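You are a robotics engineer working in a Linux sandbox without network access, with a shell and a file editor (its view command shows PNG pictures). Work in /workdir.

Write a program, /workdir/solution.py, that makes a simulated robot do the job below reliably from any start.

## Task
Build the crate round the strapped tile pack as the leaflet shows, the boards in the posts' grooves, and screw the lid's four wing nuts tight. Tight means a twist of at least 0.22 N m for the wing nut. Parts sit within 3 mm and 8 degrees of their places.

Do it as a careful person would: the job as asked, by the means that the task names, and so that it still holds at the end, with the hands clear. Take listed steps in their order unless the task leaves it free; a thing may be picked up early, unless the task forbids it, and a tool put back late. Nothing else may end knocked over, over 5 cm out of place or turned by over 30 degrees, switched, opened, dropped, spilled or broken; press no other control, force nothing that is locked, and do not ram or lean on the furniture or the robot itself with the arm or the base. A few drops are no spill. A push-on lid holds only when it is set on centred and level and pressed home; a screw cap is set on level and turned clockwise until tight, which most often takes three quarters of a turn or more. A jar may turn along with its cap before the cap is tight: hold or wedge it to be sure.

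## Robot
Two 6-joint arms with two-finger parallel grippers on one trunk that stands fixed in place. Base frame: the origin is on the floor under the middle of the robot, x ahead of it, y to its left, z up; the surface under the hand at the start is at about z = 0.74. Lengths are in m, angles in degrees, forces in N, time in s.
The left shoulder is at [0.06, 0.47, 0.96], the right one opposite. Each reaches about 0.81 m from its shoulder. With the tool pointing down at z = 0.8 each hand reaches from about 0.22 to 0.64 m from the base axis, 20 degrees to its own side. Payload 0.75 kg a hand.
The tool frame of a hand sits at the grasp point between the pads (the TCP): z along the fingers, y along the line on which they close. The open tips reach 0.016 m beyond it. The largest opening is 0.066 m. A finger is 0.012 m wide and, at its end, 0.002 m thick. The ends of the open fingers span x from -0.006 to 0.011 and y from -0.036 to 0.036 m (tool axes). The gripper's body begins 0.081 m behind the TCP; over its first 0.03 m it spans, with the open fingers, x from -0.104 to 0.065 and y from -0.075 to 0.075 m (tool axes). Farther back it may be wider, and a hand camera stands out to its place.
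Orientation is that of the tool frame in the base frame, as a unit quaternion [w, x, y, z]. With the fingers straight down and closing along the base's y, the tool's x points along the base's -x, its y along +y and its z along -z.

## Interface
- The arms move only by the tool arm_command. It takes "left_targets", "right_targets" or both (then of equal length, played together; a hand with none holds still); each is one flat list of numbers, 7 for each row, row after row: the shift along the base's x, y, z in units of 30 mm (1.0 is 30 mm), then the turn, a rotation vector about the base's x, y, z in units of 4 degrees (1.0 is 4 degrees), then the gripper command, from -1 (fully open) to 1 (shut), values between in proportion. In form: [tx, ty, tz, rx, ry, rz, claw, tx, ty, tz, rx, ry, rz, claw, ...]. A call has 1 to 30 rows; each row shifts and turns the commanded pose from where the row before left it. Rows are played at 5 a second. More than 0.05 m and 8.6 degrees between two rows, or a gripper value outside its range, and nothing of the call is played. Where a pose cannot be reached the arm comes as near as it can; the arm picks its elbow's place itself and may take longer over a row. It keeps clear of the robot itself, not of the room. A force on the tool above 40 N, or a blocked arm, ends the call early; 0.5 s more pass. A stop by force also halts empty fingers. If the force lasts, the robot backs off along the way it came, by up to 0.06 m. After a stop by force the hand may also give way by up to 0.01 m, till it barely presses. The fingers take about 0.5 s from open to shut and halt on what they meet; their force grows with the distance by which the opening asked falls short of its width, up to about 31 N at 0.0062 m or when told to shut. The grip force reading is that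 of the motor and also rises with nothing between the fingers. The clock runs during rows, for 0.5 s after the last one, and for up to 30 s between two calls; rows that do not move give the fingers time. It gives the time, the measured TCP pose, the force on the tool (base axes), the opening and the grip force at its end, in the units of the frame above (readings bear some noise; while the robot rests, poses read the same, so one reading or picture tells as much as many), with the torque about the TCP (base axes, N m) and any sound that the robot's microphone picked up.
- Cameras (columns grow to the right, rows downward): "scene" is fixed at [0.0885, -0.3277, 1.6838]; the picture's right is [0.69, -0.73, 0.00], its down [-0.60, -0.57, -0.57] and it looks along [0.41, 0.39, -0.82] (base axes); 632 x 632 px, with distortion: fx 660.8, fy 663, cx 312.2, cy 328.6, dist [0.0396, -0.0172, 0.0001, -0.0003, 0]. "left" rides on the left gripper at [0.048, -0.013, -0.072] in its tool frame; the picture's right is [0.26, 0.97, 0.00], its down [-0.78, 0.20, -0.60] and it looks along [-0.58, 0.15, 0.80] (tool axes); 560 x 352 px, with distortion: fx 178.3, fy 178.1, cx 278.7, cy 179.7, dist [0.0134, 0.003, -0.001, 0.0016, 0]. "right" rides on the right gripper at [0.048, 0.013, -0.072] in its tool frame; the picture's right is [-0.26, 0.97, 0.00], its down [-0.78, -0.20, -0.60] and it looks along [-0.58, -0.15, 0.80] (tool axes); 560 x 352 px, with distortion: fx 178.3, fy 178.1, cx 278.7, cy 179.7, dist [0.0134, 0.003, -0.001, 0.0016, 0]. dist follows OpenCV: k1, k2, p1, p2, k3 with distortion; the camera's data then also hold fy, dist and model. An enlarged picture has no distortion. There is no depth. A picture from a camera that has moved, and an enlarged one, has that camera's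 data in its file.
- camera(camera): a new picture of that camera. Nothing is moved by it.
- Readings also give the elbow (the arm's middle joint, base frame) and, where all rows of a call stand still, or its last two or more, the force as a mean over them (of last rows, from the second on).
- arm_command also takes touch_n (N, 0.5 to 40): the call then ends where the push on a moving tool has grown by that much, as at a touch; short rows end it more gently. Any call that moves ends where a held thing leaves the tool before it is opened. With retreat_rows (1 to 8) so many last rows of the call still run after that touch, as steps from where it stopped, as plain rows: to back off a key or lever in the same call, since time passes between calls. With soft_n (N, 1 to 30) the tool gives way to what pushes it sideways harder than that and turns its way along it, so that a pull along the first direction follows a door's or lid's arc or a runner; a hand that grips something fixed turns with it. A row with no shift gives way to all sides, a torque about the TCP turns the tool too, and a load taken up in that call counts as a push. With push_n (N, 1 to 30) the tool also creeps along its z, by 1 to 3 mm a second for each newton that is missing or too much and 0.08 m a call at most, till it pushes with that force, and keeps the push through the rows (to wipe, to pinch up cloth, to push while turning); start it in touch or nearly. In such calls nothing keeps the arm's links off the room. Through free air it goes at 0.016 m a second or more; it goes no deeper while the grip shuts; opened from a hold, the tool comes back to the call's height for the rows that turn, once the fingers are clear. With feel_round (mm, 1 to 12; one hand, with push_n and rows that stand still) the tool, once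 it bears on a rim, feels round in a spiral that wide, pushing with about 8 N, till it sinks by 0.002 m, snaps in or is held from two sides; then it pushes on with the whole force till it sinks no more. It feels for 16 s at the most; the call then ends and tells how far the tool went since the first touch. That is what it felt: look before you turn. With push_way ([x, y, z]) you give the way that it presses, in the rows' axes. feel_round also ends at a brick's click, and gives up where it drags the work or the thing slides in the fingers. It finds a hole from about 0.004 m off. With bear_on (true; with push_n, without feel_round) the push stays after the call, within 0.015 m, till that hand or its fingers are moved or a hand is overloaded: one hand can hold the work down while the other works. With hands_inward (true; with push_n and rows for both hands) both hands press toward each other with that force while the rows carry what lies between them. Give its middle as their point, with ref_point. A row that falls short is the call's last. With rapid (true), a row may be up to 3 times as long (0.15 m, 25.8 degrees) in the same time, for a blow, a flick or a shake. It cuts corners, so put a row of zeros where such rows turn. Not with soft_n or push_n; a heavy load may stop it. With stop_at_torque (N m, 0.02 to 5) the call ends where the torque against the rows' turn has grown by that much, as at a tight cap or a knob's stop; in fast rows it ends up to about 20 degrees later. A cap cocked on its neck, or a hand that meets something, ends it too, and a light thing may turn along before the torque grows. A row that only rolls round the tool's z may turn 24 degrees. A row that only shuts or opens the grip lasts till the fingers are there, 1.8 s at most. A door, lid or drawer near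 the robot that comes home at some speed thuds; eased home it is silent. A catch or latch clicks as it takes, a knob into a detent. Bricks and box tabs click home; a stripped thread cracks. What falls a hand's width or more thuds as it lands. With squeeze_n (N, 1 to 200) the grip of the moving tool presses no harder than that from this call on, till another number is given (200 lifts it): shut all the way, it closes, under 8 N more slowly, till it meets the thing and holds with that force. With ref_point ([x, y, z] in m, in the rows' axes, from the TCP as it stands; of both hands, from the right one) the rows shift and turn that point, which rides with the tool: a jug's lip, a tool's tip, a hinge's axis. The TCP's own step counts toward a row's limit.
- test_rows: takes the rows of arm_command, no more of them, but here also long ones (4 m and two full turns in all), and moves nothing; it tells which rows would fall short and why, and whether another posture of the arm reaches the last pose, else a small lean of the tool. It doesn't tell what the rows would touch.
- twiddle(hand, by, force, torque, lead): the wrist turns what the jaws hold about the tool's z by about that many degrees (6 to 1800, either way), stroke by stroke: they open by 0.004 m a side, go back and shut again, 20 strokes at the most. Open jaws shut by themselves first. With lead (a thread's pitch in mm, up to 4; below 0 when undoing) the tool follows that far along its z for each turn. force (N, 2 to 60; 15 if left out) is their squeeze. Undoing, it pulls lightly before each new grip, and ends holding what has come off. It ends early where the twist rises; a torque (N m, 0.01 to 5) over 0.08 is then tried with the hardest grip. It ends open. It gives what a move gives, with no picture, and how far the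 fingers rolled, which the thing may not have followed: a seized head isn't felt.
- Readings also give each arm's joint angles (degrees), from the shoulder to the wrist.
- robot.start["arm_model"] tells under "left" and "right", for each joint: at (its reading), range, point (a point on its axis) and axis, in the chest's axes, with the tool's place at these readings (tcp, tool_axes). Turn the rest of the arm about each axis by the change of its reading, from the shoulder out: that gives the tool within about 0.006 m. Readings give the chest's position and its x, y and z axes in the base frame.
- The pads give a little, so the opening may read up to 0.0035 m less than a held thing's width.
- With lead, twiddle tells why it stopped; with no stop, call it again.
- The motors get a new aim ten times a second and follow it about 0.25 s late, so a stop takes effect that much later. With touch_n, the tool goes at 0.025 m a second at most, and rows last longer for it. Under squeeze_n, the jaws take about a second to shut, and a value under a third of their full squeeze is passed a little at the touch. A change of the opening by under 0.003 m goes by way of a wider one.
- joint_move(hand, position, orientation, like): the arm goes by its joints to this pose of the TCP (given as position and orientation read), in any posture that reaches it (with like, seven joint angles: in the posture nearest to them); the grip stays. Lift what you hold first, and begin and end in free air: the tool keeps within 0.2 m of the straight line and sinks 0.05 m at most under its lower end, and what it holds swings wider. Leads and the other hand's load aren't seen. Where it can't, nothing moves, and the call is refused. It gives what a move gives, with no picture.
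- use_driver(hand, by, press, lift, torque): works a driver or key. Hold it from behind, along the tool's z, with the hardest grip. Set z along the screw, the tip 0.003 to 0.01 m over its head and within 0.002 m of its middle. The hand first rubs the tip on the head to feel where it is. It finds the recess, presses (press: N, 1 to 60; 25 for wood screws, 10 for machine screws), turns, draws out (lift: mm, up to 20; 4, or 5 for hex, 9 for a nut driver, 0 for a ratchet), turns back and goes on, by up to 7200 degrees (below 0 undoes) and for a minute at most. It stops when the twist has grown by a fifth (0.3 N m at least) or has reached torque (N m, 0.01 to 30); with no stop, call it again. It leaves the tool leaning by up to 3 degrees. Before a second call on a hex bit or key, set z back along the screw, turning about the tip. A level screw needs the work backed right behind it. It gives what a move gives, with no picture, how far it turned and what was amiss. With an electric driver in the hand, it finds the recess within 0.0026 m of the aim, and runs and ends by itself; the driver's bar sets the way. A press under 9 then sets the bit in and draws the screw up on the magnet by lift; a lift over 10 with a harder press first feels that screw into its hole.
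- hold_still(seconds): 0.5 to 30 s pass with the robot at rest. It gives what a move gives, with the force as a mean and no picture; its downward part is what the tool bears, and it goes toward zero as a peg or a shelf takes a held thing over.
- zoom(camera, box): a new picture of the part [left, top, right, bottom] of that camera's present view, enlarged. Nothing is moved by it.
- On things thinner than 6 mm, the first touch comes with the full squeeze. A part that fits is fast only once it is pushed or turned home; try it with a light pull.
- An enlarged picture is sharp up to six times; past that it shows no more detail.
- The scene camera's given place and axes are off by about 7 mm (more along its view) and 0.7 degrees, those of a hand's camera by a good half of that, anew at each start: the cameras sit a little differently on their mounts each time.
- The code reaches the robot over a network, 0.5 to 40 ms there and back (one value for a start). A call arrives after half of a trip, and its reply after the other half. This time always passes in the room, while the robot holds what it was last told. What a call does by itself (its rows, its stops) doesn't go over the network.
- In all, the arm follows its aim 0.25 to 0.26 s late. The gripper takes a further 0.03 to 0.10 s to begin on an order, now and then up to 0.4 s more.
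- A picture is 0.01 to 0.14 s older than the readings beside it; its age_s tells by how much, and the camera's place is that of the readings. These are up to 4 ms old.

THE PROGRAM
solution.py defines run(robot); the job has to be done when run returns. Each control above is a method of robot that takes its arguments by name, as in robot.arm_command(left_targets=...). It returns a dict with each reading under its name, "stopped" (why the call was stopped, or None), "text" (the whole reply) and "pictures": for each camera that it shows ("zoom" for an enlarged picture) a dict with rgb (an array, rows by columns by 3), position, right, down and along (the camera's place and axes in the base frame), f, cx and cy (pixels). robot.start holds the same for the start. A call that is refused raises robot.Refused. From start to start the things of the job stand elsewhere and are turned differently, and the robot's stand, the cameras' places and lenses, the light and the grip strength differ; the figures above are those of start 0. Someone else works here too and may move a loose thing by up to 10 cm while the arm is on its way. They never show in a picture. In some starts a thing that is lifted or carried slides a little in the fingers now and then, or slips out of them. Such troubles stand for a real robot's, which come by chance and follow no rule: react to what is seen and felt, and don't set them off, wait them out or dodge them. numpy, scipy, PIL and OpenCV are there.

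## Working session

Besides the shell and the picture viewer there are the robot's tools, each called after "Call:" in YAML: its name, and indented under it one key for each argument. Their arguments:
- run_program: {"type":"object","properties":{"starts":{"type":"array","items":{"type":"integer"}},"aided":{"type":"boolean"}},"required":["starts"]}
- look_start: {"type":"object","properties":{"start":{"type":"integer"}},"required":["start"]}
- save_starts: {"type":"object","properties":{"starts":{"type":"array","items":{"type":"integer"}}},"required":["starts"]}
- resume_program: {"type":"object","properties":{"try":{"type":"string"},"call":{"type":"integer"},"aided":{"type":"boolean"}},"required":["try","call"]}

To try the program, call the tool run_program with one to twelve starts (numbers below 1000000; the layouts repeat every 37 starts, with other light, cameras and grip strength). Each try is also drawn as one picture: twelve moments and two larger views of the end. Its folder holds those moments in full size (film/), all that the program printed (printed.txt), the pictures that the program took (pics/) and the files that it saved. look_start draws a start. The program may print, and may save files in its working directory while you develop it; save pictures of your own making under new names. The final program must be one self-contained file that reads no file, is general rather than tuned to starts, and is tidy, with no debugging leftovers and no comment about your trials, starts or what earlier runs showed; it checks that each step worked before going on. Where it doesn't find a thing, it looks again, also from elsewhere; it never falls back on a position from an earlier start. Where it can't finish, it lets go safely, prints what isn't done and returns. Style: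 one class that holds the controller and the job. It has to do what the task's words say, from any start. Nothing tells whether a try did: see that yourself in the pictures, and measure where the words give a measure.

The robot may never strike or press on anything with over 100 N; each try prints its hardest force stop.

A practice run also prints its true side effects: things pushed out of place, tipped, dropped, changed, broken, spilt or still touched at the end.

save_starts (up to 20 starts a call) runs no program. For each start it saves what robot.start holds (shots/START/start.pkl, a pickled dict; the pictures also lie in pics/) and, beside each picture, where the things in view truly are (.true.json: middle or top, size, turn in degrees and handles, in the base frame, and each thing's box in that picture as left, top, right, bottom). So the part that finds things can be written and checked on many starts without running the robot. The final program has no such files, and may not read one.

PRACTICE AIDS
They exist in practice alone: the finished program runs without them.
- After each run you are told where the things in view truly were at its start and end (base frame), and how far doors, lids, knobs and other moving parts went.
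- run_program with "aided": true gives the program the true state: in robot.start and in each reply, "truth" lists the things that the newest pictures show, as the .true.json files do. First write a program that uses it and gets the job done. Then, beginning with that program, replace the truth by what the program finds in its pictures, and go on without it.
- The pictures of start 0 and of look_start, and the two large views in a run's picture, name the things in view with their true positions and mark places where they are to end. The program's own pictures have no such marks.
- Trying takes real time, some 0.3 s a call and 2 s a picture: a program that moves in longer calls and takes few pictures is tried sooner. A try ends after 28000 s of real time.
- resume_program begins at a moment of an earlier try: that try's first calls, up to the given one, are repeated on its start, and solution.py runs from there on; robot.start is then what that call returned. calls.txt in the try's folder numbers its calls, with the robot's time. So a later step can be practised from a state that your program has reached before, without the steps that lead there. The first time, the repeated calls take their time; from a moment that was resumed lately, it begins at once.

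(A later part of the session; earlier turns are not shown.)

```bash
cd /workdir; cat src/g_handle.py
```

```text
    # ------------------------------------------------------------ choosing how to hold a part

    def effort(self, arm, hold, T, above, gap, heights, fall=0.0):
        """How awkward it is to have a part in that hold at T and so far above, and how far short of T the hand has to stop."""
        q = self.reach(arm, T @ hold.G)
        top = None if q is None else self.reach(arm, raised(T @ hold.G, above))
        if top is None or np.abs(top - q).max() > 50 * DEG:
            return np.inf, 0.0
        short = max(0.0, rise_to_clear(heights, arm_points(arm.stand, q, gap)))
        stretch = stretch_cost(min(q[2], top[2]))
        if hold.heavy:
            stretch += max(0.0, 70 * DEG - joints_for(arm.stand, raised(T @ hold.G, 0.13))[2]) / (8 * DEG)
        return np.inf if short > fall else hold.cost + short / 0.02 + stretch + (q[3] / (70 * DEG)) ** 2, short

    def take_effort(self, arm, hold, T, heights):
        return self.effort(arm, hold, T, 0.045, hold.opening, heights)[0]

    def ways_to_take(self, part, heights):
        """The arms and holds in which a part can be taken up, the easiest first."""
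        holds, alone = HOLDS[part.kind], height_map([part, *self.fixtures], ROOMY)
        if all(self.take_effort(arm, hold, part.T, alone) > 4 for arm, hold in itertools.product(self.arms, holds)):
            holds = holds + [aslant(hold, side * angle) for hold in holds for side in (-1, 1) for angle in (4, 8, 13, 19, 26)]
        return easiest_first(Record(arm=arm, hold=hold, cost=self.take_effort(arm, hold, part.T, heights))
                             for arm, hold in itertools.product(self.arms, holds))

    def ways_to_seat(self, seats):
        """The arms and holds in which a part can be brought into one of the seats, the easiest first."""
        heights, ways = height_map(self.things(), TIGHT), []
        for seat, arm in itertools.product(seats, self.arms):
            for S, hold in itertools.product(seat.poses, HOLDS[seat.kind]):
                T = self.base.T @ S
                if seat.kind != "nut" or (hold.tilt == 0 and hold.width > 0.03 and joints_for(arm.stand, T @ hold.G)[5] < -115 * DEG):
                    cost, short = self.effort(arm, hold, T, seat.mouth - S[2, 3] + seat.hover, hold.width + RELEASE, heights, seat.fall)
                    ways.append(Record(arm=arm, hold=hold, seat=seat, S=S, cost=cost, short=short))
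        return easiest_first(ways)

    def direct_plan(self, parts, puts):
        """A part and a way to seat it that go well together, or None. Parts that stand near the crate are taken first."""
        heights, plans = height_map(self.things(), ROOMY), []
        for part in parts:
            distance = min(np.linalg.norm((part.T - self.base.T)[:2, 3]), 0.25)
            plans += [Record(part=part, take=take, put=put, cost=take.cost + put.cost + 10 * distance)
                      for take in self.ways_to_take(part, heights) for put in puts
                      if take.arm is put.arm and (take.hold.square or take.hold) is put.hold]
        return next(iter(easiest_first(plans)), None)

    def free_spots(self, part, things):
        """Poses in which a part could stand, on the table or on the seated lid, and costs that prefer the roomy and near ones."""
        yaws = np.arange(0, 360, 30) * DEG
        places = np.array(list(itertools.product(np.arange(self.front, 0.64, 0.025), np.arange(-0.45, 0.5, 0.025), yaws)))
        rooms = looked_up(room_map(things, self.front), spread_on_table(places, footprint(part.shape))).min(1)
        spots = [(on_table(*place), 0.04 / room + 2 * np.linalg.norm(place[:2] - self.base.T[:2, 3]))
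                 for place, room in zip(places, rooms) if room > 0.012]
        if any(other.kind == "lid" for other in self.seated):
            spots += [(self.base.T @ pose([x, y, 0.14], turn_z(yaw)), 2.0)
                      for x, y in ((0, 0.045), (0, -0.045), (0.066, 0), (-0.066, 0)) for yaw in yaws]
        return map(np.array, zip(*spots))

    def relay_plan(self, part, takes, puts=(), taken=(), limit=np.inf):
        """One of the ways to take a part, and a free spot from which one of the puts can be made; or None."""
        things = [*self.things(part), *taken]
        heights, best, (spots, costs) = height_map(things, ROOMY), Record(cost=limit), self.free_spots(part, things)
        puts = easiest_first({(put.arm.hand, id(put.hold)): put for put in puts[::-1]}.values())[:16]
        sides = [(ways, least_costs(ways, spots)) for ways in (puts, takes) if ways]
        bounds = costs + sum(least.min(1) for _, least in sides)
        for k in itertools.takewhile(lambda k: bounds[k] < best.cost, np.argsort(bounds)):
            cost = bounds[k]
            for ways, least in sides:
                rest, cost, take = cost - least[k].min(), np.inf, None
                for i in itertools.takewhile(lambda i: rest + least[k, i] < min(cost, best.cost), np.argsort(least[k])):
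                    way = ways[i]
                    total = rest + way.cost + self.take_effort(way.arm, way.hold.square or way.hold, spots[k], heights)
                    cost, take = (total, way) if total < cost else (cost, take)
            if cost < best.cost:
                best = Record(cost=cost, part=part, take=take, T=spots[k])
        return best if best.cost < limit else None

    def easiest_relay(self, parts, puts=(), taken=(), limit=np.inf):
        """A plan to stand one of the parts elsewhere on the table, or None."""
        heights = height_map(self.things(), ROOMY)
        options = [(part, self.ways_to_take(part, heights)) for part in parts]
        options = sorted((option for option in options if option[1]), key=lambda option: option[1][0].cost)
        return next(filter(None, (self.relay_plan(part, takes, puts, taken, limit) for part, takes in options)), None)

    # ------------------------------------------------------------ taking up and setting down

    def refit(self, arm, part):
        """Corrects the pose of a thing on the table from the hand's picture; forgets a loose part that is no longer there."""
        kind, others = KINDS[part.kind], self.things(part)
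        view = self.snap(arm, apply(part.T, part.shape.corners), 0.015, 3)
        fit = closest_fit(view, kind, round_about(part.T, 5 * MM), others, (5, 2.5, 1.2, 0.6))
        self.trace("refit", view, part, fit, others)
        if fit.score < 0.8 * kind.least or fit.count < 0.1 * len(part.shape.points) or apart(fit.T, part.T)[1] > 30 * DEG:
            self.lose(part, "the %s is not where it was" % part.kind)
        part.T = levelled(fit.T @ pose(UP * part.shape.high[2]), fit.T[2, 3] - TABLE)

    def lose(self, part, why):
        self.loose, self.seated, self.lost = without(self.loose, part), without(self.seated, part), part
        raise RuntimeError(why)

    def hover(self, arm, part, hold, **options):
        arm.claw = claw_for(hold.opening)
        self.travel(arm, raised(part.T @ hold.G, clearing(part, hold) + 0.014), **options)

    def grasp(self, arm, part, hold):
        """Comes down on a part and closes the fingers on it; returns its pose in the tool's axes."""
        depth = clearing(part, hold)
        for _ in range(3):
            self.refit(arm, part)
            miss = apply(inverse(raised(part.T @ hold.G, depth)) @ self.tool(arm), PAD) - PAD
            if np.linalg.norm(miss) < 3 * MM:
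                break
            self.come_over(arm, raised(part.T @ hold.G, depth), [PAD], 1.2 * MM)
        self.slide(arm, part.T @ hold.G, 0.006)
        self.trace("grasp", apply(inverse(part.T @ hold.G) @ self.tool(arm), PAD) - PAD)
        grip = inverse(self.tool(arm)) @ part.T
        if hold.square:
            self.set_gap(arm, 0, squeeze_n=200 if hold.heavy else 6)
            self.trace("shut", arm.gap)
            self.slide(arm, raised(self.tool(arm), 0.022), 0.004)
        self.set_gap(arm, 0, squeeze_n=200)
        self.trace("shut", arm.gap)
        if not gripping(arm, hold):
            self.set_gap(arm, hold.opening)
            self.lose(part, "the fingers did not close on the %s" % part.kind)
        return centred(grip, hold.square or hold)

    def pick(self, arm, part, hold):
        """Takes a loose part up."""
        self.hover(arm, part, hold)
        arm.grip = self.grasp(arm, part, hold)
        arm.held, arm.hold = part, hold.square or hold
        self.slide(arm, raised(self.tool(arm), 0.03), 0.006)
        self.check_grip(arm)
        self.insist_on_grip(arm)

    def load(self, arm):
        """The held part as a thing to be fitted: it may have slid between the pads, but stays square to them."""
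        part, T = arm.held, self.tool(arm) @ centred(arm.grip, arm.hold)
        if not gripping(arm, arm.hold):
            arm.held, part.T = None, T
            self.lose(part, "the %s has slipped out of the fingers" % part.kind)
        across = np.abs(arm.hold.G[:3, 1])
        return Record(shape=part.shape, T=T, spread=np.r_[(2 - 1.7 * across) * MM, (0.15 + 2 * across) * DEG])

    def check_grip(self, arm):
        """Makes sure that the hand still has its part and finds how far that has sunk or swung; returns the picture."""
        thing, pads = self.load(arm), self.tool(arm) @ pose(PAD)
        view = self.snap(arm, apply(thing.T, thing.shape.corners), 0.015, 3)
        starts = [raised(pads @ pose(R=turn_y(swing * DEG)) @ inverse(pads) @ thing.T, -sink * MM)
                  for sink in (0, 6, 12, 18) for swing in (0, -7, 7, -14, 14)]
        fit = best_fit([view], thing.shape, starts, thing.spread, (4, 2, 1, 0.5))
        self.trace("grip", view, arm, fit)
        if fit.score > 0.3 and fit.count > 60:
            arm.grip = inverse(self.tool(arm)) @ fit.T
        return view

    @staticmethod
    def insist_on_grip(arm):
        """Gives up a grip in which the part has swung far or sunk to the fingertips."""
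        highest = (apply(arm.hold.G, PAD)[2] + arm.held.shape.high[2]) / 2 + 4 * MM
        if apart(arm.grip, inverse(arm.hold.G))[1] > 12 * DEG or apply(inverse(arm.grip), PAD)[2] > highest:
            raise RuntimeError("the %s has slid in the fingers" % arm.held.kind)

    def set_down(self, arm, T):
        """Stands the held part on the table."""
        part = arm.held
        self.travel(arm, raised(T @ inverse(arm.grip), 0.03))
        self.check_grip(arm)
        goal = T @ inverse(arm.grip)
        goal = raised(goal, max(0, T[2, 3] + 3 * MM - apply(goal, gripper_shape(round(arm.gap / MM)).points)[:, 2].min()))
        self.come_over(arm, raised(goal, 0.007), apply(arm.grip, FEET[part.kind]), 1.5 * MM)
        self.slide(arm, raised(goal, -0.002), 0.003)
        part.T = levelled(self.tool(arm) @ arm.grip, T[2, 3] - TABLE)
        self.let_go(arm, arm.hold.opening)
        self.slide(arm, raised(self.tool(arm), clearing(part, arm.hold) + 0.008), 0.008)
        self.refit(arm, part)

    def let_go(self, arm, gap):
        self.set_gap(arm, gap)
        arm.held = None

    def relay(self, plan):
        """Stands a part elsewhere on the table, and returns it."""
        if plan is None:
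            raise RuntimeError("there is no way to bring the next part into reach")
        self.trace("relay", plan)
        self.pick(plan.take.arm, plan.part, plan.take.hold)
        self.set_down(plan.take.arm, plan.T)
        return plan.part

    def make_room(self, parts, taken=()):
        """Stands other parts aside until the fingers can get at one of the given ones."""
        for count, part in itertools.product(range(4), parts):
            near = sorted(without(self.loose, part), key=lambda other: apart(other.T, part.T)[0])[:count]
            if self.ways_to_take(part, height_map(self.things(*near), ROOMY)):
                while near:
                    near = without(near, self.relay(self.easiest_relay(near, taken=[*taken, Record(shape=CRATE, T=part.T)])))
                return

    # ------------------------------------------------------------ bringing a part into its seat

    def watch(self, arm, put, goals):
        """Puts an arm's camera where it sees a seat from the side, between its open fingers, clear of the other arm at its goals."""
        heights, lid, holder = height_map(self.things(), WIDE), put.seat.kind == "lid", arm.other
        target = apply(self.base.T, [*put.S[:2, 3], put.seat.mouth - 0.02 * lid])
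        busy = np.vstack([arm_balls(holder.stand, joints_for(holder.stand, goal)) for goal in goals])
        points = apply(inverse(put.hold.G), KINDS[put.seat.kind].shape.corners * [0.7, 0.7, 0.1])
        places = []
        for distance, rise, swing in itertools.product((0.27, 0.33, 0.4)[lid:], (20, 28, 38, 48), range(55, 150, 15)):
            way = turn_z(swing * DEG * arm.side)[:, 0] * np.cos(rise * DEG) + UP * np.sin(rise * DEG)
            eye = target + distance * way
            goal = self.viewpoint(arm, eye, target, off_axis=26 * DEG, aside=7 * DEG * arm.side)
            q = self.reach(arm, goal)
            if (q is not None and q[2] > BENT and room_between(arm_balls(arm.stand, q), busy) > 0.04
                    and rise_to_clear(heights, arm_points(arm.stand, q, 0.066)) < -0.01):
                hidden = blocked(points, apply(inverse(goals[0]), eye), gripper_shape(round(put.hold.width / MM)).solids, 0).mean()
                places.append(Record(goal=goal, cost=3 * hidden + 5 * distance + abs(rise - 26) / 20 + abs(swing - 100) / 90
                                     + abs(way @ goals[0][:3, 0])))
        if not places:
            raise RuntimeError("the %s arm finds no place to watch from" % arm.hand)
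        arm.claw = -1.0
        self.travel(arm, easiest_first(places)[0].goal)

    @staticmethod
    def crate_shape(parts):
        """The base with the given seated parts on it."""
        return joined([Record(shape=BASE, T=pose()), *(Record(shape=part.shape, T=part.seat) for part in parts)])

    def neighbours(self, kind, S):
        """The seated parts whose play matters for a seat: the two posts beside a board, or the lid under a nut."""
        return [part for part in self.seated
                if part.kind == "lid" or ("board" in kind and part.kind == "post" and np.hypot(*(part.seat - S)[:2, 3]) < 0.08)]

    def measure(self, put, part, spread=None):
        """Fits the crate and a part to both hands' pictures. The part is held, or else within the spread of its seat.

        Returns the part's fit and the pose of its seat; that of a board is taken from the grooves of the posts.
        """
        arm, S, near, start = put.arm, put.S, without(self.neighbours(part.kind, put.S), part), levelled(self.base.T)
        views = [self.check_grip(arm) if arm.held else self.snap(arm, apply(start @ S, part.shape.corners), 0.015, 3)]
        thing = self.load(arm) if arm.held else Record(shape=part.shape, T=start @ part.seat, spread=spread)
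        opening = apply(start @ raised(S, put.seat.mouth - S[2, 3]), part.shape.corners * [1, 1, 0])
        whole, own = apply(start, BASE.corners), np.vstack([apply(thing.T, part.shape.corners), opening])
        views += [self.snap(arm.other, whole, 0.01, 6, CAMERA_DOUBT), self.snap(arm.other, own, 0.012, 6, CAMERA_DOUBT)]
        if part.kind == "lid":
            tips = sorted(apply(start, BASE.rods[:, [0, 1, 3]]), key=lambda tip: np.linalg.norm(tip - views[1].camera[:3, 3]))
            views += [self.snap(arm.other, [tip], 0.03, 6, CAMERA_DOUBT) for tip in tips[:2]]
        else:
            views.append(self.snap(arm, whole, 0.0, 3))
        frame = [other for other in without(self.seated, *near, part) if other.kind == "post"]
        rest, others = without(self.seated, part, *near, *frame), self.fixtures + without(self.loose, part)
        rough = best_fit(views, self.crate_shape(frame + near), round_about(start, 4 * MM)[::2], spread_of(4, 1, 0.3, 2), (5, 2.5, 1),
                         [thing, *others, *built_on(start, rest)], 0.44)
        start = levelled(rough.T @ pose(UP * put.seat.mouth))
        thing.T = thing.T if arm.held else start @ part.seat
        things = [Record(shape=self.crate_shape(frame), T=start, spread=spread_of(3, 1, 0.3, 2)), thing, *built_on(start, near)]
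        base, fit, *sides = fit_things(views, things, (4, 2, 1, 0.6, 0.4), others + built_on(start, rest))
        self.trace("measure", [base, fit, *sides], things, others + built_on(start, rest), views, arm)
        if max(rough.score, base.score) < 0.28:
            self.lose(self.base, "the crate is not where it was")
        self.base.T, goal = levelled(base.T @ pose(UP * put.seat.mouth)), base.T @ S
        if len(sides) == 2:
            along = goal[:3, 0]
            first, second = sorted(sides, key=lambda side: side.T[:3, 3] @ along)
            ends = [apply(inverse(goal) @ side.T, np.r_[0.011 * np.round(side.T[:3, :2].T @ along * way), 0.104])
                    for side, way in ((first, 1), (second, -1))]
            x, y, _ = ends[1] - ends[0]
            goal = goal @ pose(np.mean(ends, axis=0) * [1, 1, 0], turn_z(np.arctan2(y, x)))
        return fit, goal

    def jiggle(self, arm, T, radius, twist, descent=0.0):
        """Presses the held part down to the pose T while it circles and twists a little, to find its way in."""
        shares = np.arange(1, 41) / 40
        circling = [T @ pose(radius * min(0.3 + share, 1) * turn_z(10 * np.pi * share)[:, 0] + UP * descent * max(1 - 1.25 * share, 0),
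                             turn_z(twist * np.sin(7 * np.pi * share))) for share in shares]
        self.follow((arm, [joints_for(arm.stand, P @ inverse(arm.grip)) for P in [*circling, T]]), learn=0)

    def approach(self, put):
        """Brings the held part high over its seat, where the other hand watches it."""
        arm, T = put.arm, self.base.T @ put.S @ inverse(put.arm.grip)
        goals = [raised(T, put.seat.mouth - put.S[2, 3] + put.seat.hover), raised(T, put.short)]
        self.watch(arm.other, put, goals + [goals[1] @ pose(R=turn_z(k * np.pi / 4)) for k in range(8) if put.seat.kind == "nut"])
        self.travel(arm, goals[0], other_yields=False)

    def errors_at_mouth(self, put):
        """How far the held part's feet are from the mouth of its seat, and the pose of the seat."""
        fit, goal = self.measure(put, put.arm.held)
        put.arm.grip, feet = inverse(self.tool(put.arm)) @ fit.T, FEET[put.seat.kind]
        errors = apply(inverse(raised(goal, put.seat.mouth - put.S[2, 3])) @ fit.T, feet) - feet
        self.trace("align", errors)
        return Record(aside=np.hypot(*errors.T[:2]).max(), low=errors[:, 2].min(), high=errors[:, 2].max(),
                      inside=errors[:, 2].max() < -put.seat.bite and np.abs(errors[:, :2]).max() < 3.5 * MM), goal

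    def enter(self, put):
        """Lines the held part up with its seat and lets it down until it is guided; returns the pose of the seat."""
        arm, entry, presses = put.arm, put.seat.mouth - put.S[2, 3], 0
        for attempt in range(18):
            errors, goal = self.errors_at_mouth(put)
            if errors.inside:
                return goal
            if errors.low < MM:
                self.slide(arm, raised(self.tool(arm), 0.008 - errors.low), 0.004)
            self.insist_on_grip(arm)
            if not (MM < errors.low and errors.high < 8 * MM and errors.aside < put.seat.play * (1 + attempt / 8)):
                self.come_over(arm, raised(goal, entry + 0.005) @ inverse(arm.grip), apply(arm.grip, FEET[put.seat.kind]),
                               0.55 * put.seat.play, 7)
                continue
            if presses:
                self.jiggle(arm, raised(goal, entry - 0.006), (1.2 + 0.3 * presses) * MM, 0.6 * DEG, 0.008)
            else:
                self.slide(arm, raised(goal, entry - 0.006) @ inverse(arm.grip), 0.003)
            presses += 1
        raise RuntimeError("the %s does not go in" % put.seat.kind)

    def let_down(self, put, goal):
        """Lowers the held part, which is guided already, into its seat, lets go and checks that it sits there."""
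        arm, part, entry = put.arm, put.arm.held, put.seat.mouth - put.S[2, 3]
        end = raised(goal, put.short - 1.5 * MM)
        height = (self.tool(arm) @ arm.grip - end)[2, 3]
        for stop in np.linspace(height, 0, int(height / 0.04) + 2)[1:]:
            left = self.slide(arm, raised(end, stop) @ inverse(arm.grip), 0.006, 0.5 * (stop > 0))
            for radius in (1.0, 1.5, 2.0):
                self.trace("down", (self.tool(arm) @ arm.grip - raised(end, stop))[:3, 3])
                if left < (8 if stop else 4.5) * MM:
                    break
                self.jiggle(arm, raised(end, stop - MM), radius * MM, (3 if part.kind == "post" else 1) * DEG, left + 4 * MM)
                left = (self.tool(arm) @ arm.grip - end)[2, 3] - stop
            if left > 8 * MM:
                self.slide(arm, raised(goal, entry + 0.01) @ inverse(arm.grip), 0.006)
                raise RuntimeError("the %s sticks on its way down" % part.kind)
        self.let_go(arm, arm.hold.width + RELEASE)
        part.T = goal
        self.slide(arm, raised(self.tool(arm), max(entry * ("board" in part.kind), clearing(part, arm.hold) + 0.008)), 0.008)
        self.count_seated(part, put)
        if not self.sits(put, part, spread_of(1, 2, 1, 1)):
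            self.lose(part, "the %s does not sit in its place" % part.kind)
        part.place = put.seat

    def sits(self, put, part, spread):
        """Whether the pictures show a part that has been let go in its seat."""
        fit, goal = self.measure(put, part, spread)
        self.trace("seated", fit, goal)
        top = part.shape.high * UP
        return fit.score > 0.2 and np.abs(apply(fit.T, top) - apply(goal, top)).max() < 4 * MM

    def count_seated(self, part, put):
        part.seat, part.place = put.S, None
        self.loose = without(self.loose, part)
        self.seated.append(part)
```

```bash
cd /workdir; cat src/h_job.py; cat dev/devc.py; cat dev/whole.py dev/short.py; cat src/build.sh
```

```text
    # ------------------------------------------------------------ the wing nuts

    def start_nut(self, put):
        """Turns the held nut, which is pressed on its rod, into the thread, and checks that before it is let go."""
        arm, part, angle = put.arm, put.arm.held, STROKE[1] - put.arm.read[5]
        self.roll(arm, angle, 12 * DEG)
        if not self.errors_at_mouth(put)[0].inside:
            self.roll(arm, -angle, 12 * DEG)
            raise RuntimeError("the nut has not taken the thread")
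        self.let_go(arm, arm.hold.opening)
        self.count_seated(part, put)
        self.slack = Record(part=part, put=put, strokes=0, tight=False)

    def over_nut(self, put, wrist):
        """The upright tool pose, with the wrist at that angle, that has the fingertips beside the wings and clear of the lid."""
        T = pointing(apply(self.base.T, put.S[:3, 3] + 0.024 * UP), 0, 0)
        return T @ pose(R=turn_z(wrist + put.arm.offsets[5] - joints_for(put.arm.stand, T)[5]))

    def set_spanner(self, put):
        """Turns the open jaws back and closes them half way, so that they stand beside the nut's wings like a spanner."""
        arm = put.arm
        for wrist in STROKE[0] + np.array([0, 70]) * DEG:
            self.set_gap(arm, put.hold.opening)
            if not arm.aim_known:
                self.renew_aim(arm)
            self.roll(arm, wrist - arm.read[5], 22 * DEG)
            self.come_over(arm, self.over_nut(put, wrist), tolerance=1.5 * MM, tries=4)
            self.set_gap(arm, 0.026)
            if arm.gap < 0.03:
                return

    def run_down(self, nut):
        """Turns a nut, stroke by stroke and slowly toward the end, until the twist is well over what is asked."""
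        put, arm, idle = nut.put, nut.put.arm, []
        for _ in range(16):
            self.set_spanner(put)
            nut.strokes += 1
            stopped = self.roll(arm, STROKE[1] - arm.read[5], (16 if nut.strokes <= QUICK_STROKES else 3.7) * DEG, stop_at_torque=0.2)
            self.trace("stroke", arm, put, stopped)
            free, twists = np.median(idle) if idle else 0.07, []
            if not stopped and arm.twist < free + 0.2:
                idle.append(arm.twist)
                continue
            self.send([(arm, [self.aim_for(arm, joints_for(arm.stand, self.over_nut(put, arm.read[5])), 0)])])
            while len(twists) < 16 and arm.read[5] < 162 * DEG:
                self.roll(arm, 1.8 * DEG, DEG)
                self.trace("stroke", arm, put, None)
                twists.append(arm.twist - free)
                if twists[-1] > TWIST or (np.array(twists) > TWIST - 0.05).sum() > 3:
                    return self.trace("tight", arm.twist, free)
        raise RuntimeError("the nut does not get tight")

    def tighten(self, nut):
        """Tightens a nut that has taken the thread, and checks that it is down on the lid."""
        put, arm, spread = nut.put, nut.put.arm, spread_of(1, 3, 0.5, 12)
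        if nut.strokes or apart(self.tool(arm), self.over_nut(put, 0))[0] > 0.025:
            goal = raised(self.over_nut(put, STROKE[0]), 0.035)
            self.watch(arm.other, put, [goal @ pose(R=turn_z(k * np.pi / 4)) for k in range(8)])
            arm.claw = claw_for(put.hold.opening)
            self.travel(arm, goal, other_yields=False)
            self.measure(put, nut.part, spread)
        if not nut.tight:
            self.run_down(nut)
            nut.part.seat = pose(put.S[:3, 3], turn_z(yaw_of(inverse(self.base.T) @ self.tool(arm)) + WING_LAG))
            nut.tight = True
            self.set_gap(arm, put.hold.opening)
            self.slide(arm, raised(self.tool(arm), 0.035), 0.008)
        nut.tight = self.sits(put, nut.part, spread)
        if not nut.tight:
            raise RuntimeError("the nut is not down on the lid")
        nut.part.place, self.slack = put.seat, None

    # ------------------------------------------------------------ sliding the base into reach

    def ways_to_station(self):
        """Paths along the table that end with all rods of the base in reach from straight above, the best first."""
        start = np.array([*self.base.T[:2, 3], yaw_of(self.base.T)])
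        steps = np.stack(np.meshgrid(np.arange(-36, 7), np.arange(-26, 27), np.arange(-20, 21), indexing="ij"), axis=-1)
        places, first = (start + steps * [0.01, 0.01, 5 * DEG]).reshape(-1, 3), np.flatnonzero(~steps.any(-1))[0]
        small = [part for part in self.loose if part.kind in ("post", "nut")]
        room = room_map(without(self.things(self.base), *small), 0)
        rim = np.array([point for point in footprint(BASE) if (np.abs(point) > BASE.high[:2] - MM).any()])
        rooms = np.concatenate([looked_up(room, spread_on_table(some, rim)).min(1) for some in np.array_split(places, 20)])
        overhang = self.front - spread_on_table(places, BASE.corners)[..., 0].min(1)
        allowed = (rooms > min(0.006, rooms[first] - MM)) & (overhang < max(0.022, overhang[first] + MM))
        tolls = np.where(allowed, 0.03 + 1e-5 / (rooms + MM) ** 2, np.inf)
        costs, before = cheapest_paths(tolls.reshape(steps.shape[:3]), first)
        shoulders = np.array([arm.stand[:2, 3] for arm in self.arms])
        rods = np.linalg.norm(spread_on_table(places, BASE.rods)[:, :, None] - shoulders, axis=3).min(2).max(1)
        middle = np.linalg.norm(places[:, None, :2] - shoulders, axis=2).max(1)
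        costs += np.maximum(rods - 0.5, 0) ** 2 * 500 + np.maximum(rods - 0.535, 0) ** 2 * 4000
        costs += np.maximum(middle - 0.56, 0) * 15 + 0.04 / (rooms + 0.01)
        costs += np.maximum(overhang, 0) * 20 + np.abs(places[:, 2] - start[2]) * 0.5 + np.where(rods < 0.564, 0, np.inf)
        costs[first] -= 1.5
        ways = []
        for last in np.argsort(costs)[:300]:
            cells = [last]
            while before[cells[0]] >= 0:
                cells.insert(0, before[cells[0]])
            swept = spread_on_table(places[cells[1:]], rim)
            hits = [part for part in small if np.linalg.norm(swept - part.T[:2, 3], axis=2).min(initial=1) < 0.036]
            ways.append(Record(cost=costs[last] + 0.5 * len(hits), path=[on_table(*place) for place in places[cells]], hits=hits))
        return easiest_first(ways)

    def pinches_for(self, path):
        """For each arm a hold on a rod of the base, and the joint angles with which it follows the path; or None.

        Where the tools cannot turn as far as the base does, the rods turn between the fingers.
        """
        heights, own_heights = height_map(self.things(), ROOMY), height_map([self.base], ROOMY)
        holds = [way for arm in self.arms for way in easiest_first(
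            Record(arm=arm, hold=hold, cost=self.take_effort(arm, hold, path[0], heights)) for hold in ROD_HOLDS)]
        for lag in (0, 0.5, 1):
            ways = {arm.hand: [] for arm in self.arms}
            for way in holds:
                rod, stand = pose([*way.hold.corner, 0]), way.arm.stand
                poses = [T @ rod @ pose(R=turn_z(lag * yaw_of(inverse(T) @ path[0]))) @ inverse(rod) @ way.hold.G for T in path]
                way.joints = [joints_for(stand, T) for T in poses]
                if (all(map(within_reach, way.joints)) and self.reach(way.arm, raised(poses[-1], 0.04)) is not None
                        and all(rise_to_clear(own_heights, apply(path[0] @ inverse(T), arm_points(stand, q, way.hold.opening))) < 0
                                for T, q in zip(path[::-3], way.joints[::-3]))):
                    way.balls = [arm_balls(stand, q) for q in way.joints[:1] + way.joints[::-3]]
                    ways[way.arm.hand].append(way)
            for left, right in sorted(itertools.product(*ways.values()), key=lambda pair: pair[0].cost + pair[1].cost):
                if left.hold.corner != right.hold.corner and all(room_between(a, b) > 0.02 for a, b in zip(left.balls, right.balls)):
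                    return left, right
        return None

    def slide_base(self, path, pinches):
        """Takes the base by two of its rods and slides it along the path."""
        for k, way in enumerate(pinches):
            self.hover(way.arm, self.base, way.hold, other_yields=k == 0)
        for way in pinches:
            self.grasp(way.arm, self.base, way.hold)
        self.follow(*((way.arm, way.joints[1:]) for way in pinches), learn=0)
        self.base.T = path[-1]
        for way in pinches:
            self.set_gap(way.arm, way.hold.opening)
        for way in pinches:
            self.slide(way.arm, raised(self.tool(way.arm), 0.04), 0.008)
        self.refit(pinches[0].arm, self.base)

    def bring_base(self):
        """Slides the base to where the hands can work on all of it, and stands small parts out of its way first."""
        for way in self.ways_to_station()[::10]:
            pinches = len(way.path) > 1 and self.pinches_for(way.path)
            if pinches is not None:
                break
        else:
            raise RuntimeError("there is no way to bring the base into reach")
        self.trace("station", way, pinches)
        crate = Record(shape=CRATE, T=way.path[-1])
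        taken = [crate, *(Record(shape=BASE, T=T) for T in way.path)]
        heights = height_map([*self.things(self.base), crate], ROOMY)
        nuts = [part for part in without(self.loose, *way.hits) if part.kind == "nut" and not self.ways_to_take(part, heights)]
        parts = way.hits + nuts
        while parts:
            self.make_room(parts, taken)
            parts = without(parts, self.relay(self.easiest_relay(parts, taken=taken)))
        if pinches:
            self.slide_base(way.path, pinches)

    # ------------------------------------------------------------ the job

    def free_seats(self, seats):
        return without(seats, *(part.place for part in self.seated))

    def within_grasp(self, parts, puts):
        """A plan to take one of the parts straight to a seat; first stands one elsewhere if that makes it much easier."""
        for _ in range(3):
            plan = self.direct_plan(parts, puts)
            detour = self.easiest_relay(parts, puts, limit=plan.take.cost + plan.put.cost - 0.5 if plan else np.inf)
            if plan and not detour:
                return plan
            leaning = [Record(arm=puts[0].arm, hold=hold, cost=hold.cost) for hold in HOLDS[parts[0].kind] if hold.tilt in (30, 60)]
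            parts = [self.relay(detour or self.easiest_relay(parts, leaning))]
        raise RuntimeError("the %s is out of reach" % parts[0].kind)

    def fill_seat(self, seats):
        """Puts one part into one of the seats."""
        if not self.slack:
            seats = [seat for seat in seats if seat.kind == seats[0].kind]
            parts = [part for part in self.loose if part.kind == seats[0].kind]
            self.make_room(parts)
            puts = self.ways_to_seat(seats)
            if not puts:
                raise RuntimeError("no %s can be brought to its place" % seats[0].kind)
            plan = self.within_grasp(parts, puts)
            self.trace("plan", plan)
            self.pick(plan.take.arm, plan.part, plan.take.hold)
            self.approach(plan.put)
            goal = self.enter(plan.put)
            if plan.part.kind != "nut":
                return self.let_down(plan.put, goal)
            self.start_nut(plan.put)
        return self.tighten(self.slack)

    def prepare(self):
        self.scan_for_base()
        self.learn_arms()

    def empty_hands(self):
        """Stands what a hand holds on the table, and opens fingers that are shut on nothing."""
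        for arm in self.arms:
            if arm.held:
                self.rise(arm)
                hold = Record(**{**vars(arm.hold), "G": raised(inverse(arm.grip), 0.008)})
                plan = self.relay_plan(arm.held, [Record(arm=arm, hold=hold, cost=0)])
                if plan is None:
                    raise RuntimeError("there is no room to put the %s down" % arm.held.kind)
                self.set_down(arm, plan.T)
            elif arm.claw == 1:
                self.set_gap(arm, arm.gap + 0.02)

    def persist(self, step):
        """Takes a step. Where it goes wrong, empties the hands, looks for what is lost, and takes it anew."""
        for _ in range(5):
            try:
                if self.lost is self.base:
                    self.find_crate()
                self.empty_hands()
                if self.lost:
                    self.search()
                return step()
            except (RuntimeError, ValueError, self.robot.Refused) as error:
                self.trace("trouble", error)
                trouble = error
        raise RuntimeError(trouble)

    def stand_clear(self):
        for arm in self.arms:
            self.park(arm)

    def build(self):
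        """Does the whole job, or else stops safely and tells what is not done."""
        try:
            for step in (self.prepare, self.survey, self.find_front, self.bring_base):
                self.persist(step)
            for _, seats in STEPS:
                while self.free_seats(seats):
                    self.persist(lambda: self.fill_seat(self.free_seats(seats)))
        except RuntimeError as error:
            print("Not done: %s, because %s." % (", ".join(name for name, seats in STEPS if self.free_seats(seats)), error))
        self.lost = None
        try:
            self.persist(self.stand_clear)
        except RuntimeError as error:
            print("The hands are not parked, because %s." % error)


def run(robot):
    CrateBuilder(robot).build()
from exp import *
import os,sys
class Counting:
    def __init__(s,robot,n=0): s._r=robot; s.n=n; s.start=robot.start; s.Refused=robot.Refused; s.time=robot.start['time']; s.last=robot.start
    def __getattr__(s,k):
        f=getattr(s._r,k)
        def g(*a,**kw):
            s.n+=1; r=f(*a,**kw); s.time=r.get('time',s.time); s.last=r if 'left_contact_force' in r else s.last; s.truth=r.get('truth') or getattr(s,'truth',None); return r
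        return g
def dump(c):
    os.makedirs('ck',exist_ok=True)
    pickle.dump({k:v for k,v in vars(c).items() if k not in('robot','log')},open('ck/%d.pkl'%c.robot.n,'wb'))
def load(cls,robot,path):
    c=cls.__new__(cls); vars(c).update(pickle.load(open(path,'rb'))); c.robot=Counting(robot,int(os.path.basename(path)[:-4]))
    c.base.shape=BASE
    for p in c.seated: p.place=p.place and min((s for _,ss in STEPS for s in ss if s.kind==p.kind),key=lambda s:np.linalg.norm((s.poses[0]-p.seat)[:3,3]))
    for p in c.loose+c.seated: p.shape=KINDS[p.kind].shape
    return c
def f1(x): return np.array2string(np.asarray(x,float),precision=1,suppress_small=True,separator=' ').replace('\n','')
def pc(A,B):
    x=pose_change(inverse(A)@B); return f1(x[:3]/MM)+f1(x[3:]/DEG)
class Dev(CrateBuilder):
    pics=True; keep=False
    def say(c,*a,loud=False):
        open('log.txt','a').write(' '.join(map(str,['%d %.0fs'%(c.robot.n,c.robot.time),*a]))+'\n')
        if loud: print('%d %.0fs'%(c.robot.n,c.robot.time),*a,flush=True)
    def shot(c,tag,ims,n=2):
        if c.pics:
            os.makedirs('dbg',exist_ok=True); save('dbg/%04d_%s.jpg'%(c.robot.n,tag),ims,n)
    def trace(c,tag,*a):
        if tag=='calibrated': c.say(a[0].hand,a[1],'err max %.1f'%a[2].max())
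        elif tag=='survey': pickle.dump([slim(v) for v in a[0] if v],open('survey%d.pkl'%c.robot.n,'wb'))
        elif tag=='over': c.say('  over',f1(a[0]/MM),f1(a[1]/DEG))
        elif tag=='refit':
            v,part,fit,others=a; c.say('refit',part.kind,pc(part.T,fit.T),'%.2f/%.2f/%d'%(fit.score,fit.weakest,fit.count)); c.shot(tag,[draw(v,fit.shape,fit.T,others=others)],1)
        elif tag=='grip':
            v,arm,fit=a; c.say('grip',arm.hand,pc(c.load(arm).T,fit.T),'%.2f/%.2f/%d'%(fit.score,fit.weakest,fit.count)); c.shot(tag,[draw(v,fit.shape,fit.T)],1)
        elif tag=='measure':
            fits,things,others,views,arm=a
            if c.keep: os.makedirs('ms',exist_ok=True); pickle.dump(dict(things=things,others=others,views=[slim(v) for v in views],tool=c.tool(arm),hold=arm.hold),open('ms/%d.pkl'%c.robot.n,'wb'))
            c.say('measure',' | '.join(pc(t.T,f.T)+' %.2f/%d'%(f.score,f.count) for f,t in zip(fits,things)),'cam',pc(c.camera(c.arms[0]) if apart(c.camera(c.arms[0]),fits[0].views[-1].camera)[0]<0.05 else c.camera(c.arms[1]),fits[0].views[-1].camera))
            ims=[]
            if c.pics:
                for v in fits[0].views:
                    im=v.rgb.copy()
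                    for k,f in enumerate(fits): draw(v,f.shape,f.T,im,[(0,255,255),(0,255,0),(255,0,255),(255,0,255)][min(k,3)],others=[*others,*fits[:k],*fits[k+1:]])
                    ims.append(im)
            c.shot(tag,ims)
        elif tag=='seated': c.say('seated',pc(a[1],a[0].T),'%.2f'%a[0].score)
        elif tag in('align','grasp','shut','down'): c.say(tag,f1(np.asarray(a[0])/MM))
        elif tag=='sight': pass
        elif tag=='stock':
            name,guess,close,fit,others=a; c.say('stock',name,f1([*fit.T[:2,3]/MM,yaw_of(fit.T)/DEG]),'wide %.2f/%.2f close %.2f/%.2f n %.2f'%(guess.score,guess.weakest,fit.score,fit.weakest,fit.count/len(fit.shape.points)))
            os.makedirs('st',exist_ok=True); pickle.dump(dict(name=name,guess=Record(T=guess.T,score=guess.score),close=slim(close),T=fit.T,score=fit.score,weakest=fit.weakest,n=fit.count/len(fit.shape.points),others=others),open('st/%d.pkl'%c.robot.n,'wb'))
        elif tag=='plan':
            p=a[0]; dump(c); c.say('PLAN',p.part.kind,p.put.arm.hand,'tilt',p.put.hold.tilt,f1(p.put.S[:3,3]/MM),'from',f1(p.part.T[:2,3]/MM),'short %.0f cost %.1f'%(p.put.short/MM,p.cost))
        elif tag=='relay':
            p=a[0]; dump(c); c.say('RELAY',p.part.kind,p.take.arm.hand,'tilt',p.take.hold.tilt,f1(p.part.T[:2,3]/MM),f1(p.T[:2,3]/MM),'cost %.1f'%p.cost)
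        elif tag=='station':
            w,pins=a; dump(c); c.say('STATION',*[f1([*T[:2,3]/MM,yaw_of(T)/DEG]) for T in (w.path[0],w.path[-1])],'cost %.1f'%w.cost,[p.kind for p in w.hits],[(p.hold.corner,'%.1f'%p.cost) for p in pins or []],'front %.3f'%c.front)
        elif tag=='stroke':
            arm,put,st=a; c.say('stroke',f1((c.tool(arm)[:3,3]-apply(c.base.T,put.S[:3,3]))/MM),'q5 %.0f twist %.2f gap %.1f'%(arm.read[5]/DEG,arm.twist,arm.gap/MM),st or '')
        elif tag=='trouble':
            import traceback; c.say('TROUBLE',a[0],[f.name for f in traceback.extract_tb(a[0].__traceback__)][1:],loud=True)
        else: c.say(tag,*a)
def begin(robot,cls=Dev):
    if robot.start['time']>0: return load(cls,robot,open('/workdir/dev/resume.txt').read().strip())
    return cls(Counting(robot))
import sys; sys.path.insert(0,'/workdir/dev')
from devc import *
def run(robot):
    c=begin(robot); t=time.process_time()
    try: c.build()
    finally:
        dump(c); c.say('seated',len(c.seated),'cpu %.0f'%(time.process_time()-t),loud=True)
import sys; sys.path.insert(0,'/workdir/dev')
from devc import *
def run(robot):
    c=begin(robot); t=time.process_time(); c.keep=True
    if len(STEPS)==6: del STEPS[2:4]
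    try: c.build()
    finally:
        dump(c); c.say('seated',len(c.seated),'cpu %.0f'%(time.process_time()-t),loud=True)
cd /workdir/src; cat [a-z]_*.py > ../dev/crate.py
```

```bash
cd /workdir/runs/044_start22; grep -n "PLAN\|TROUBLE\|tight\|RELAY" log.txt | tail -30; awk '$1>=1040' log.txt | grep -v "  over" | cut -c1-220 | head -150
```

```text
42:120 136s RELAY nut right tilt 0 [324.2 -93.7] [ 478. -450.] cost 1.4
65:157 191s PLAN pack left tilt 20 [ 0.  0. 28.] from [503.  393.6] short 0 cost 5.1
87:194 235s PLAN post left tilt 0 [75. 55. 28.] from [432.7 176.7] short 0 cost 1.9
113:233 282s PLAN post left tilt 0 [ 75. -55.  28.] from [422.4 226.7] short 0 cost 2.8
140:272 325s PLAN post left tilt 20 [-75.  55.  28.] from [335.6 346.4] short 0 cost 6.3
168:313 371s RELAY post left tilt 50 [662.1  91.1] [478. -75.] cost 10.7
180:332 400s PLAN post right tilt 10 [-75. -55.  28.] from [478.6 -76.2] short 0 cost 2.2
203:370 446s PLAN short board right tilt 0 [-75.   0.  28.] from [ 402.9 -198.8] short 44 cost 4.3
230:411 493s PLAN short board right tilt 40 [75.  0. 28.] from [ 401.3 -159. ] short 54 cost 12.9
254:450 546s PLAN long board left tilt 0 [ 0. 55. 28.] from [527.9 228.2] short 0 cost 2.5
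279:489 599s PLAN long board left tilt -20 [  0. -55.  28.] from [567.8 228.8] short 0 cost 5.0
313:541 663s PLAN short board right tilt 0 [-75.   0.  80.] from [ 404.3 -238.6] short 0 cost 2.4
338:580 709s PLAN short board right tilt 50 [75.  0. 80.] from [ 405.9 -280.3] short 6 cost 9.8
367:626 767s PLAN long board left tilt 20 [ 0. 55. 80.] from [607.6 229.4] short 0 cost 4.9
391:662 810s PLAN long board left tilt 20 [  0. -55.  80.] from [647.3 230.1] short 0 cost 7.9
420:705 859s PLAN lid right tilt 10 [  0.   0. 132.] from [ 571. -232.] short 0 cost 3.3
443:743 895s PLAN nut right tilt 0 [-75.  55. 140.] from [ 603.4 -442.8] short 0 cost 2.5
494:844 1077s tight 0.5675664448478492 0.06804273668573375
497:850 1080s PLAN nut right tilt 0 [-75. -55. 140.] from [ 480.4 -449.1] short 0 cost 2.5
562:968 1280s tight 0.3994808607869303 0.04058011620055236
565:974 1282s RELAY nut right tilt 0 [ 361.5 -413.7] [315.1   1.9] cost 2.3
576:995 1321s PLAN nut left tilt 0 [ 75. -55. 140.] from [314.2   2. ] short 0 cost 0.5
651:1142 1622s TROUBLE the nut does not get tight ['<lambda>', 'fill_seat', 'tighten', 'run_down']
653:1150 1633s TROUBLE the crate is not where it was ['<lambda>', 'fill_seat', 'tighten', 'measure', 'lose']
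659:1172 1676s TROUBLE the left arm has met something ['<lambda>', 'fill_seat', 'tighten', 'run_down', 'set_spanner', 'come_over']
664:1186 1692s TROUBLE the left arm has met something ['<lambda>', 'fill_seat', 'tighten', 'run_down', 'set_spanner', 'come_over']
669:1200 1707s TROUBLE the left arm has met something ['<lambda>', 'fill_seat', 'tighten', 'run_down', 'set_spanner', 'come_over']
1042 1398s stroke [-0.3  2.3 16.8] q5 144 twist 0.08 gap 26.2 
1047 1408s stroke [-1.   2.1 18.7] q5 145 twist 0.03 gap 26.3 
1052 1418s stroke [-0.2  2.3 18.5] q5 145 twist 0.06 gap 25.8 
1057 1427s stroke [-0.1  1.9 19.1] q5 145 twist 0.06 gap 25.5 
1062 1437s stroke [-0.1  2.4 17.7] q5 145 twist 0.02 gap 26.0 
1067 1446s stroke [ 0.1  2.4 18.2] q5 145 twist 0.05 gap 26.2 
1072 1456s stroke [-1.   1.8 19.3] q5 145 twist 0.05 gap 25.7 
1077 1465s stroke [-0.6  2.  16.7] q5 144 twist 0.05 gap 26.0 
1083 1484s stroke [ 1.6  3.1 18.3] q5 145 twist 0.09 gap 26.1 
1088 1497s stopped stopped in row 24 (left hand): the torque grew by the amount asked; the commanded pose is now the measured one
1088 1497s stroke [-0.2  0.2 18.8] q5 6 twist 0.03 gap 26.2 stopped in row 24 (left hand): the torque grew by the amount asked; the commanded pose is now the measured one
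1090 1499s stroke [-1.1  0.8 20.5] q5 8 twist 0.04 gap 25.8 
1091 1500s stroke [-1.2  0.5 20.7] q5 10 twist 0.02 gap 25.8 
1092 1501s stroke [-1.4  0.4 20.9] q5 12 twist 0.07 gap 25.9 
1093 1502s stroke [-1.5  0.9 21.3] q5 13 twist 0.13 gap 26.0 
1094 1503s stroke [-1.4  1.  21.3] q5 15 twist 0.18 gap 26.6 
1095 1504s stroke [-1.8  1.4 21.4] q5 17 twist 0.18 gap 26.6 
1096 1504s stroke [-1.7  1.6 21.4] q5 18 twist 0.17 gap 27.2 
1097 1505s stroke [-1.1  1.3 21.3] q5 20 twist 0.21 gap 27.3 
1098 1506s stroke [-1.   1.6 21.4] q5 22 twist 0.21 gap 27.4 
1099 1507s stroke [-0.7  1.6 21.5] q5 23 twist 0.23 gap 27.5 
1100 1508s stroke [-0.8  2.1 21.7] q5 25 twist 0.19 gap 27.9 
1101 1509s stroke [-0.3  1.7 21.8] q5 27 twist 0.24 gap 27.8 
1102 1510s stroke [-0.3  2.1 21.8] q5 29 twist 0.22 gap 27.9 
1103 1511s stroke [ 0.4  1.8 21.8] q5 31 twist 0.22 gap 27.4 
1104 1512s stroke [ 0.6  2.  21.8] q5 33 twist 0.27 gap 27.5 
1105 1513s stroke [ 0.8  2.3 21.9] q5 34 twist 0.27 gap 27.6 
1113 1534s stroke [13.1 13.3 20.5] q5 144 twist 0.17 gap 24.8 
1123 1563s stroke [11.3 12.4  8.9] q5 145 twist 0.06 gap 25.8 
1130 1584s stroke [ 1.1  2.6 19.1] q5 145 twist 0.00 gap 25.6 
1136 1603s stroke [-0.8  2.5 16.6] q5 145 twist 0.02 gap 25.6 
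1142 1622s stroke [-0.8  1.1 15.7] q5 145 twist 0.02 gap 25.6 
1142 1622s TROUBLE the nut does not get tight ['<lambda>', 'fill_seat', 'tighten', 'run_down']
1150 1633s measure [ 1.1 -0.1  0.1][-0.   0.  -0.2] 0.04/252 | [-0.1 -0.2  0.6][-0.  -0.   0.5] 0.01/544 | [ 0.2 -0.1 -0.1][ 0.  -0.1  0.8] 0.03/621 cam [0. 0. 0.][0. 0. 0.]
1150 1633s TROUBLE the crate is not where it was ['<lambda>', 'fill_seat', 'tighten', 'measure', 'lose']
1159 1656s refit base [-40.2 -19.8   0.7][ -0.3   0.  -24.5] 0.47/0.40/1672
1165 1666s measure [-0.3  0.1  1.8][ 0.1 -0.1  0.3] 0.46/394 | [ 1.  -0.2  2. ][-0.1  0.1 -5.6] 0.33/414 | [0.  0.  1.3][ 0.2  0.1 -0. ] 0.67/621 cam [0. 0. 0.][0. 0. 0.]
1172 1676s TROUBLE the left arm has met something ['<lambda>', 'fill_seat', 'tighten', 'run_down', 'set_spanner', 'come_over']
1179 1681s measure [-0.6  0.1  1.8][0.1 0.  0.3] 0.47/397 | [ 1.  -0.1  1.9][-0.1  0.1 -5.9] 0.34/350 | [0.1 0.  1.2][ 0.2  0.1 -0. ] 0.67/596 cam [0. 0. 0.][0. 0. 0.]
1186 1692s TROUBLE the left arm has met something ['<lambda>', 'fill_seat', 'tighten', 'run_down', 'set_spanner', 'come_over']
1193 1696s measure [-0.2  0.3  1.4][ 0.2 -0.2  0.3] 0.46/389 | [0.7 0.3 1.9][ -0.1   0.2 -20.2] 0.39/324 | [0.1 0.  1.1][ 0.2 -0.  -0. ] 0.66/592 cam [0. 0. 0.][0. 0. 0.]
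1200 1707s TROUBLE the left arm has met something ['<lambda>', 'fill_seat', 'tighten', 'run_down', 'set_spanner', 'come_over']
1203 1718s seated 17 cpu 138
```

```bash
cd /workdir/runs/044_start22; awk '$1>=995 && $1<1045' log.txt | cut -c1-220; echo; awk '$1>=820 && $1<=850' log.txt | grep -v over | cut -c1-160;  echo; awk '$1>=945 && $1<=974' log.txt | grep -v over| cut -c1-160; grep STATION log.txt
```

```text
995 1321s refit nut [-0.2 -0.9  1.6][-0.1  0.  -2.3] 0.52/0.40/142
995 1321s PLAN nut left tilt 0 [ 75. -55. 140.] from [314.2   2. ] short 0 cost 0.5
1000 1335s refit nut [ 0.1  1.3 -0.7][-0.1  0.2 -1. ] 0.56/0.48/143
1001 1337s   over [[ 1.4  0.4 -2.1]] [-0.1 -0.1  0.1]
1002 1339s   over [[ 0.2 -0.3  0.3]] [-0.3  0.   0.2]
1003 1339s refit nut [-0.4 -0.2 -0.2][-0.2  0.2  0. ] 0.53/0.47/141
1004 1340s grasp [-0.1 -0.3  2. ]
1005 1341s shut 36.8
1007 1343s grip left [ 0.4 -0.   1.3][-0.5  0.   0. ] 0.51/0.45/115
1012 1363s grip left [0.4 0.3 0.5][0.2 0.1 0.1] 0.49/0.42/115
1015 1363s measure [-0.3  0.1  0.4][-0.1  0.   0.2] 0.53/451 | [ 0.5 -0.4 -0.8][0.1 0.1 0.1] 0.47/434 | [0.1 0.1 0.4][ 0.1 -0.1 -0.1] 0.68/691 cam [0. 0. 0.][0. 0. 0.]
1015 1363s align [[-0.7  1.5 17.3]]
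1016 1366s   over [[-0.7 -0.7 -2.7]] [-0.  -0.4 -0.2]
1017 1367s   over [[ 0.   0.1 -0.5]] [-0.2  0.1  0.1]
1018 1367s grip left [0.4 0.4 0.8][-0.1  0.1  0.1] 0.51/0.44/115
1021 1367s measure [-0.6  0.2  0.7][-0.1  0.   0.3] 0.54/417 | [ 0.4 -0.3 -0.6][0.2 0.1 0.1] 0.52/415 | [ 0.4 -0.   0.6][ 0.1 -0.1 -0.1] 0.68/678 cam [0. 0. 0.][0. 0. 0.]
1021 1367s align [[ 0.1 -0.1  5.5]]
1023 1370s grip left [0.3 0.2 0.6][-0.7  0.   0.1] 0.49/0.42/115
1026 1370s measure [-0.6  0.4  0.5][-0.2  0.1  0.1] 0.54/401 | [ 0.4 -0.3 -0.6][0.2 0.1 0.2] 0.53/428 | [ 0.2 -0.2  0.5][ 0.1 -0.  -0.3] 0.68/653 cam [0. 0. 0.][0. 0. 0.]
1026 1370s align [[-0.1  0.2 -2.8]]
1028 1376s grip left [0.3 0.2 1.2][-0.4  0.1  0.1] 0.49/0.41/115
1031 1376s measure [-0.3  0.3  0.4][-0.1 -0.1  0.2] 0.50/727 | [ 0.3  0.  -0.1][0.1 0.1 0.1] 0.49/230 | [0.1 0.1 0.3][ 0.1  0.1 -0.2] 0.67/742 cam [0. 0. 0.][0. 0. 0.]
1031 1376s align [[-0.6  0.1 -3.3]]
1035 1384s   over [[ 0.   0.6 -0. ]] [ 0.  -0.2  0.1]
1037 1389s stroke [-1.6  1.6 17.4] q5 145 twist 0.02 gap 26.1 
1040 1394s   over [[-0.1 -0.7  0.7]] [0.3 0.2 0.1]
1042 1398s stroke [-0.3  2.3 16.8] q5 144 twist 0.08 gap 26.2 

824 1030s stroke [-3.9  0.6 20.9] q5 144 twist 0.10 gap 26.4 
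829 1039s stroke [-2.9 -0.1 20.3] q5 144 twist 0.07 gap 26.1 
835 1058s stroke [-2.7 -0.2 20.6] q5 144 twist 0.10 gap 26.3 
841 1074s stopped stopped in row 7 (right hand): the torque grew by the amount asked; the commanded pose is now the measured one
841 1074s stroke [-0.2 -1.7 20.5] q5 53 twist 0.05 gap 27.4 stopped in row 7 (right hand): the torque grew by the amount asked; the commanded pose is now the me
843 1076s stroke [-0.2 -1.7 20.5] q5 53 twist 0.31 gap 27.3 
844 1077s stroke [-0.3 -1.7 20.5] q5 54 twist 0.57 gap 27.3 
844 1077s tight 0.5675664448478492 0.06804273668573375
850 1080s measure [0.1 0.1 0.9][ 0.1 -0.   0.1] 0.49/1461 | [0.4 0.7 1.2][0.4 0.2 1.7] 0.39/520 | [-0.1  0.1  1.1][ 0.   0.1 -0. ] 0.66/917 cam [0. 0. 0.][0. 0.
850 1080s seated [0.7 0.1 0.2][  0.5   0.1 -26.6] 0.39
850 1080s PLAN nut right tilt 0 [-75. -55. 140.] from [ 480.4 -449.1] short 0 cost 2.5

945 1229s stroke [-1.  -1.6 20.7] q5 145 twist 0.04 gap 25.9 
950 1238s stroke [-0.3  0.1 21.6] q5 145 twist -0.02 gap 25.9 
957 1259s stroke [-0.6 -1.8 19.9] q5 145 twist 0.03 gap 25.6 
963 1275s stopped stopped in row 10 (right hand): the torque grew by the amount asked; the commanded pose is now the measured one
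963 1275s stroke [-0.1 -1.3 20.8] q5 67 twist -0.01 gap 26.4 stopped in row 10 (right hand): the torque grew by the amount asked; the commanded pose is now the 
965 1277s stroke [-0.8 -1.3 22.3] q5 68 twist 0.07 gap 25.9 
966 1278s stroke [-0.6 -1.2 22.4] q5 70 twist 0.07 gap 26.2 
967 1279s stroke [-0.3 -1.3 22.5] q5 71 twist 0.13 gap 26.3 
968 1280s stroke [-0.3 -1.3 22.5] q5 72 twist 0.40 gap 26.6 
968 1280s tight 0.3994808607869303 0.04058011620055236
974 1282s measure [-0.5 -0.3  1. ][-0.1  0.1  0.2] 0.54/302 | [-0.2  0.   1.8][ 0.3  0.2 -0. ] 0.43/542 | [0.  0.1 0.9][ 0.3 -0.1 -0. ] 0.73/602 cam [0. 0. 0.][
974 1282s seated [0.1 0.1 0.6][ -0.1   0.3 139.7] 0.43
974 1282s RELAY nut right tilt 0 [ 361.5 -413.7] [315.1   1.9] cost 2.3
120 136s STATION [467.9  12.1  70.2] [357.9   2.1  90.2] cost 2.5 ['nut'] [((0.075, 0.055), '0.0'), ((-0.075, -0.055), '0.3')] front 0.278
```

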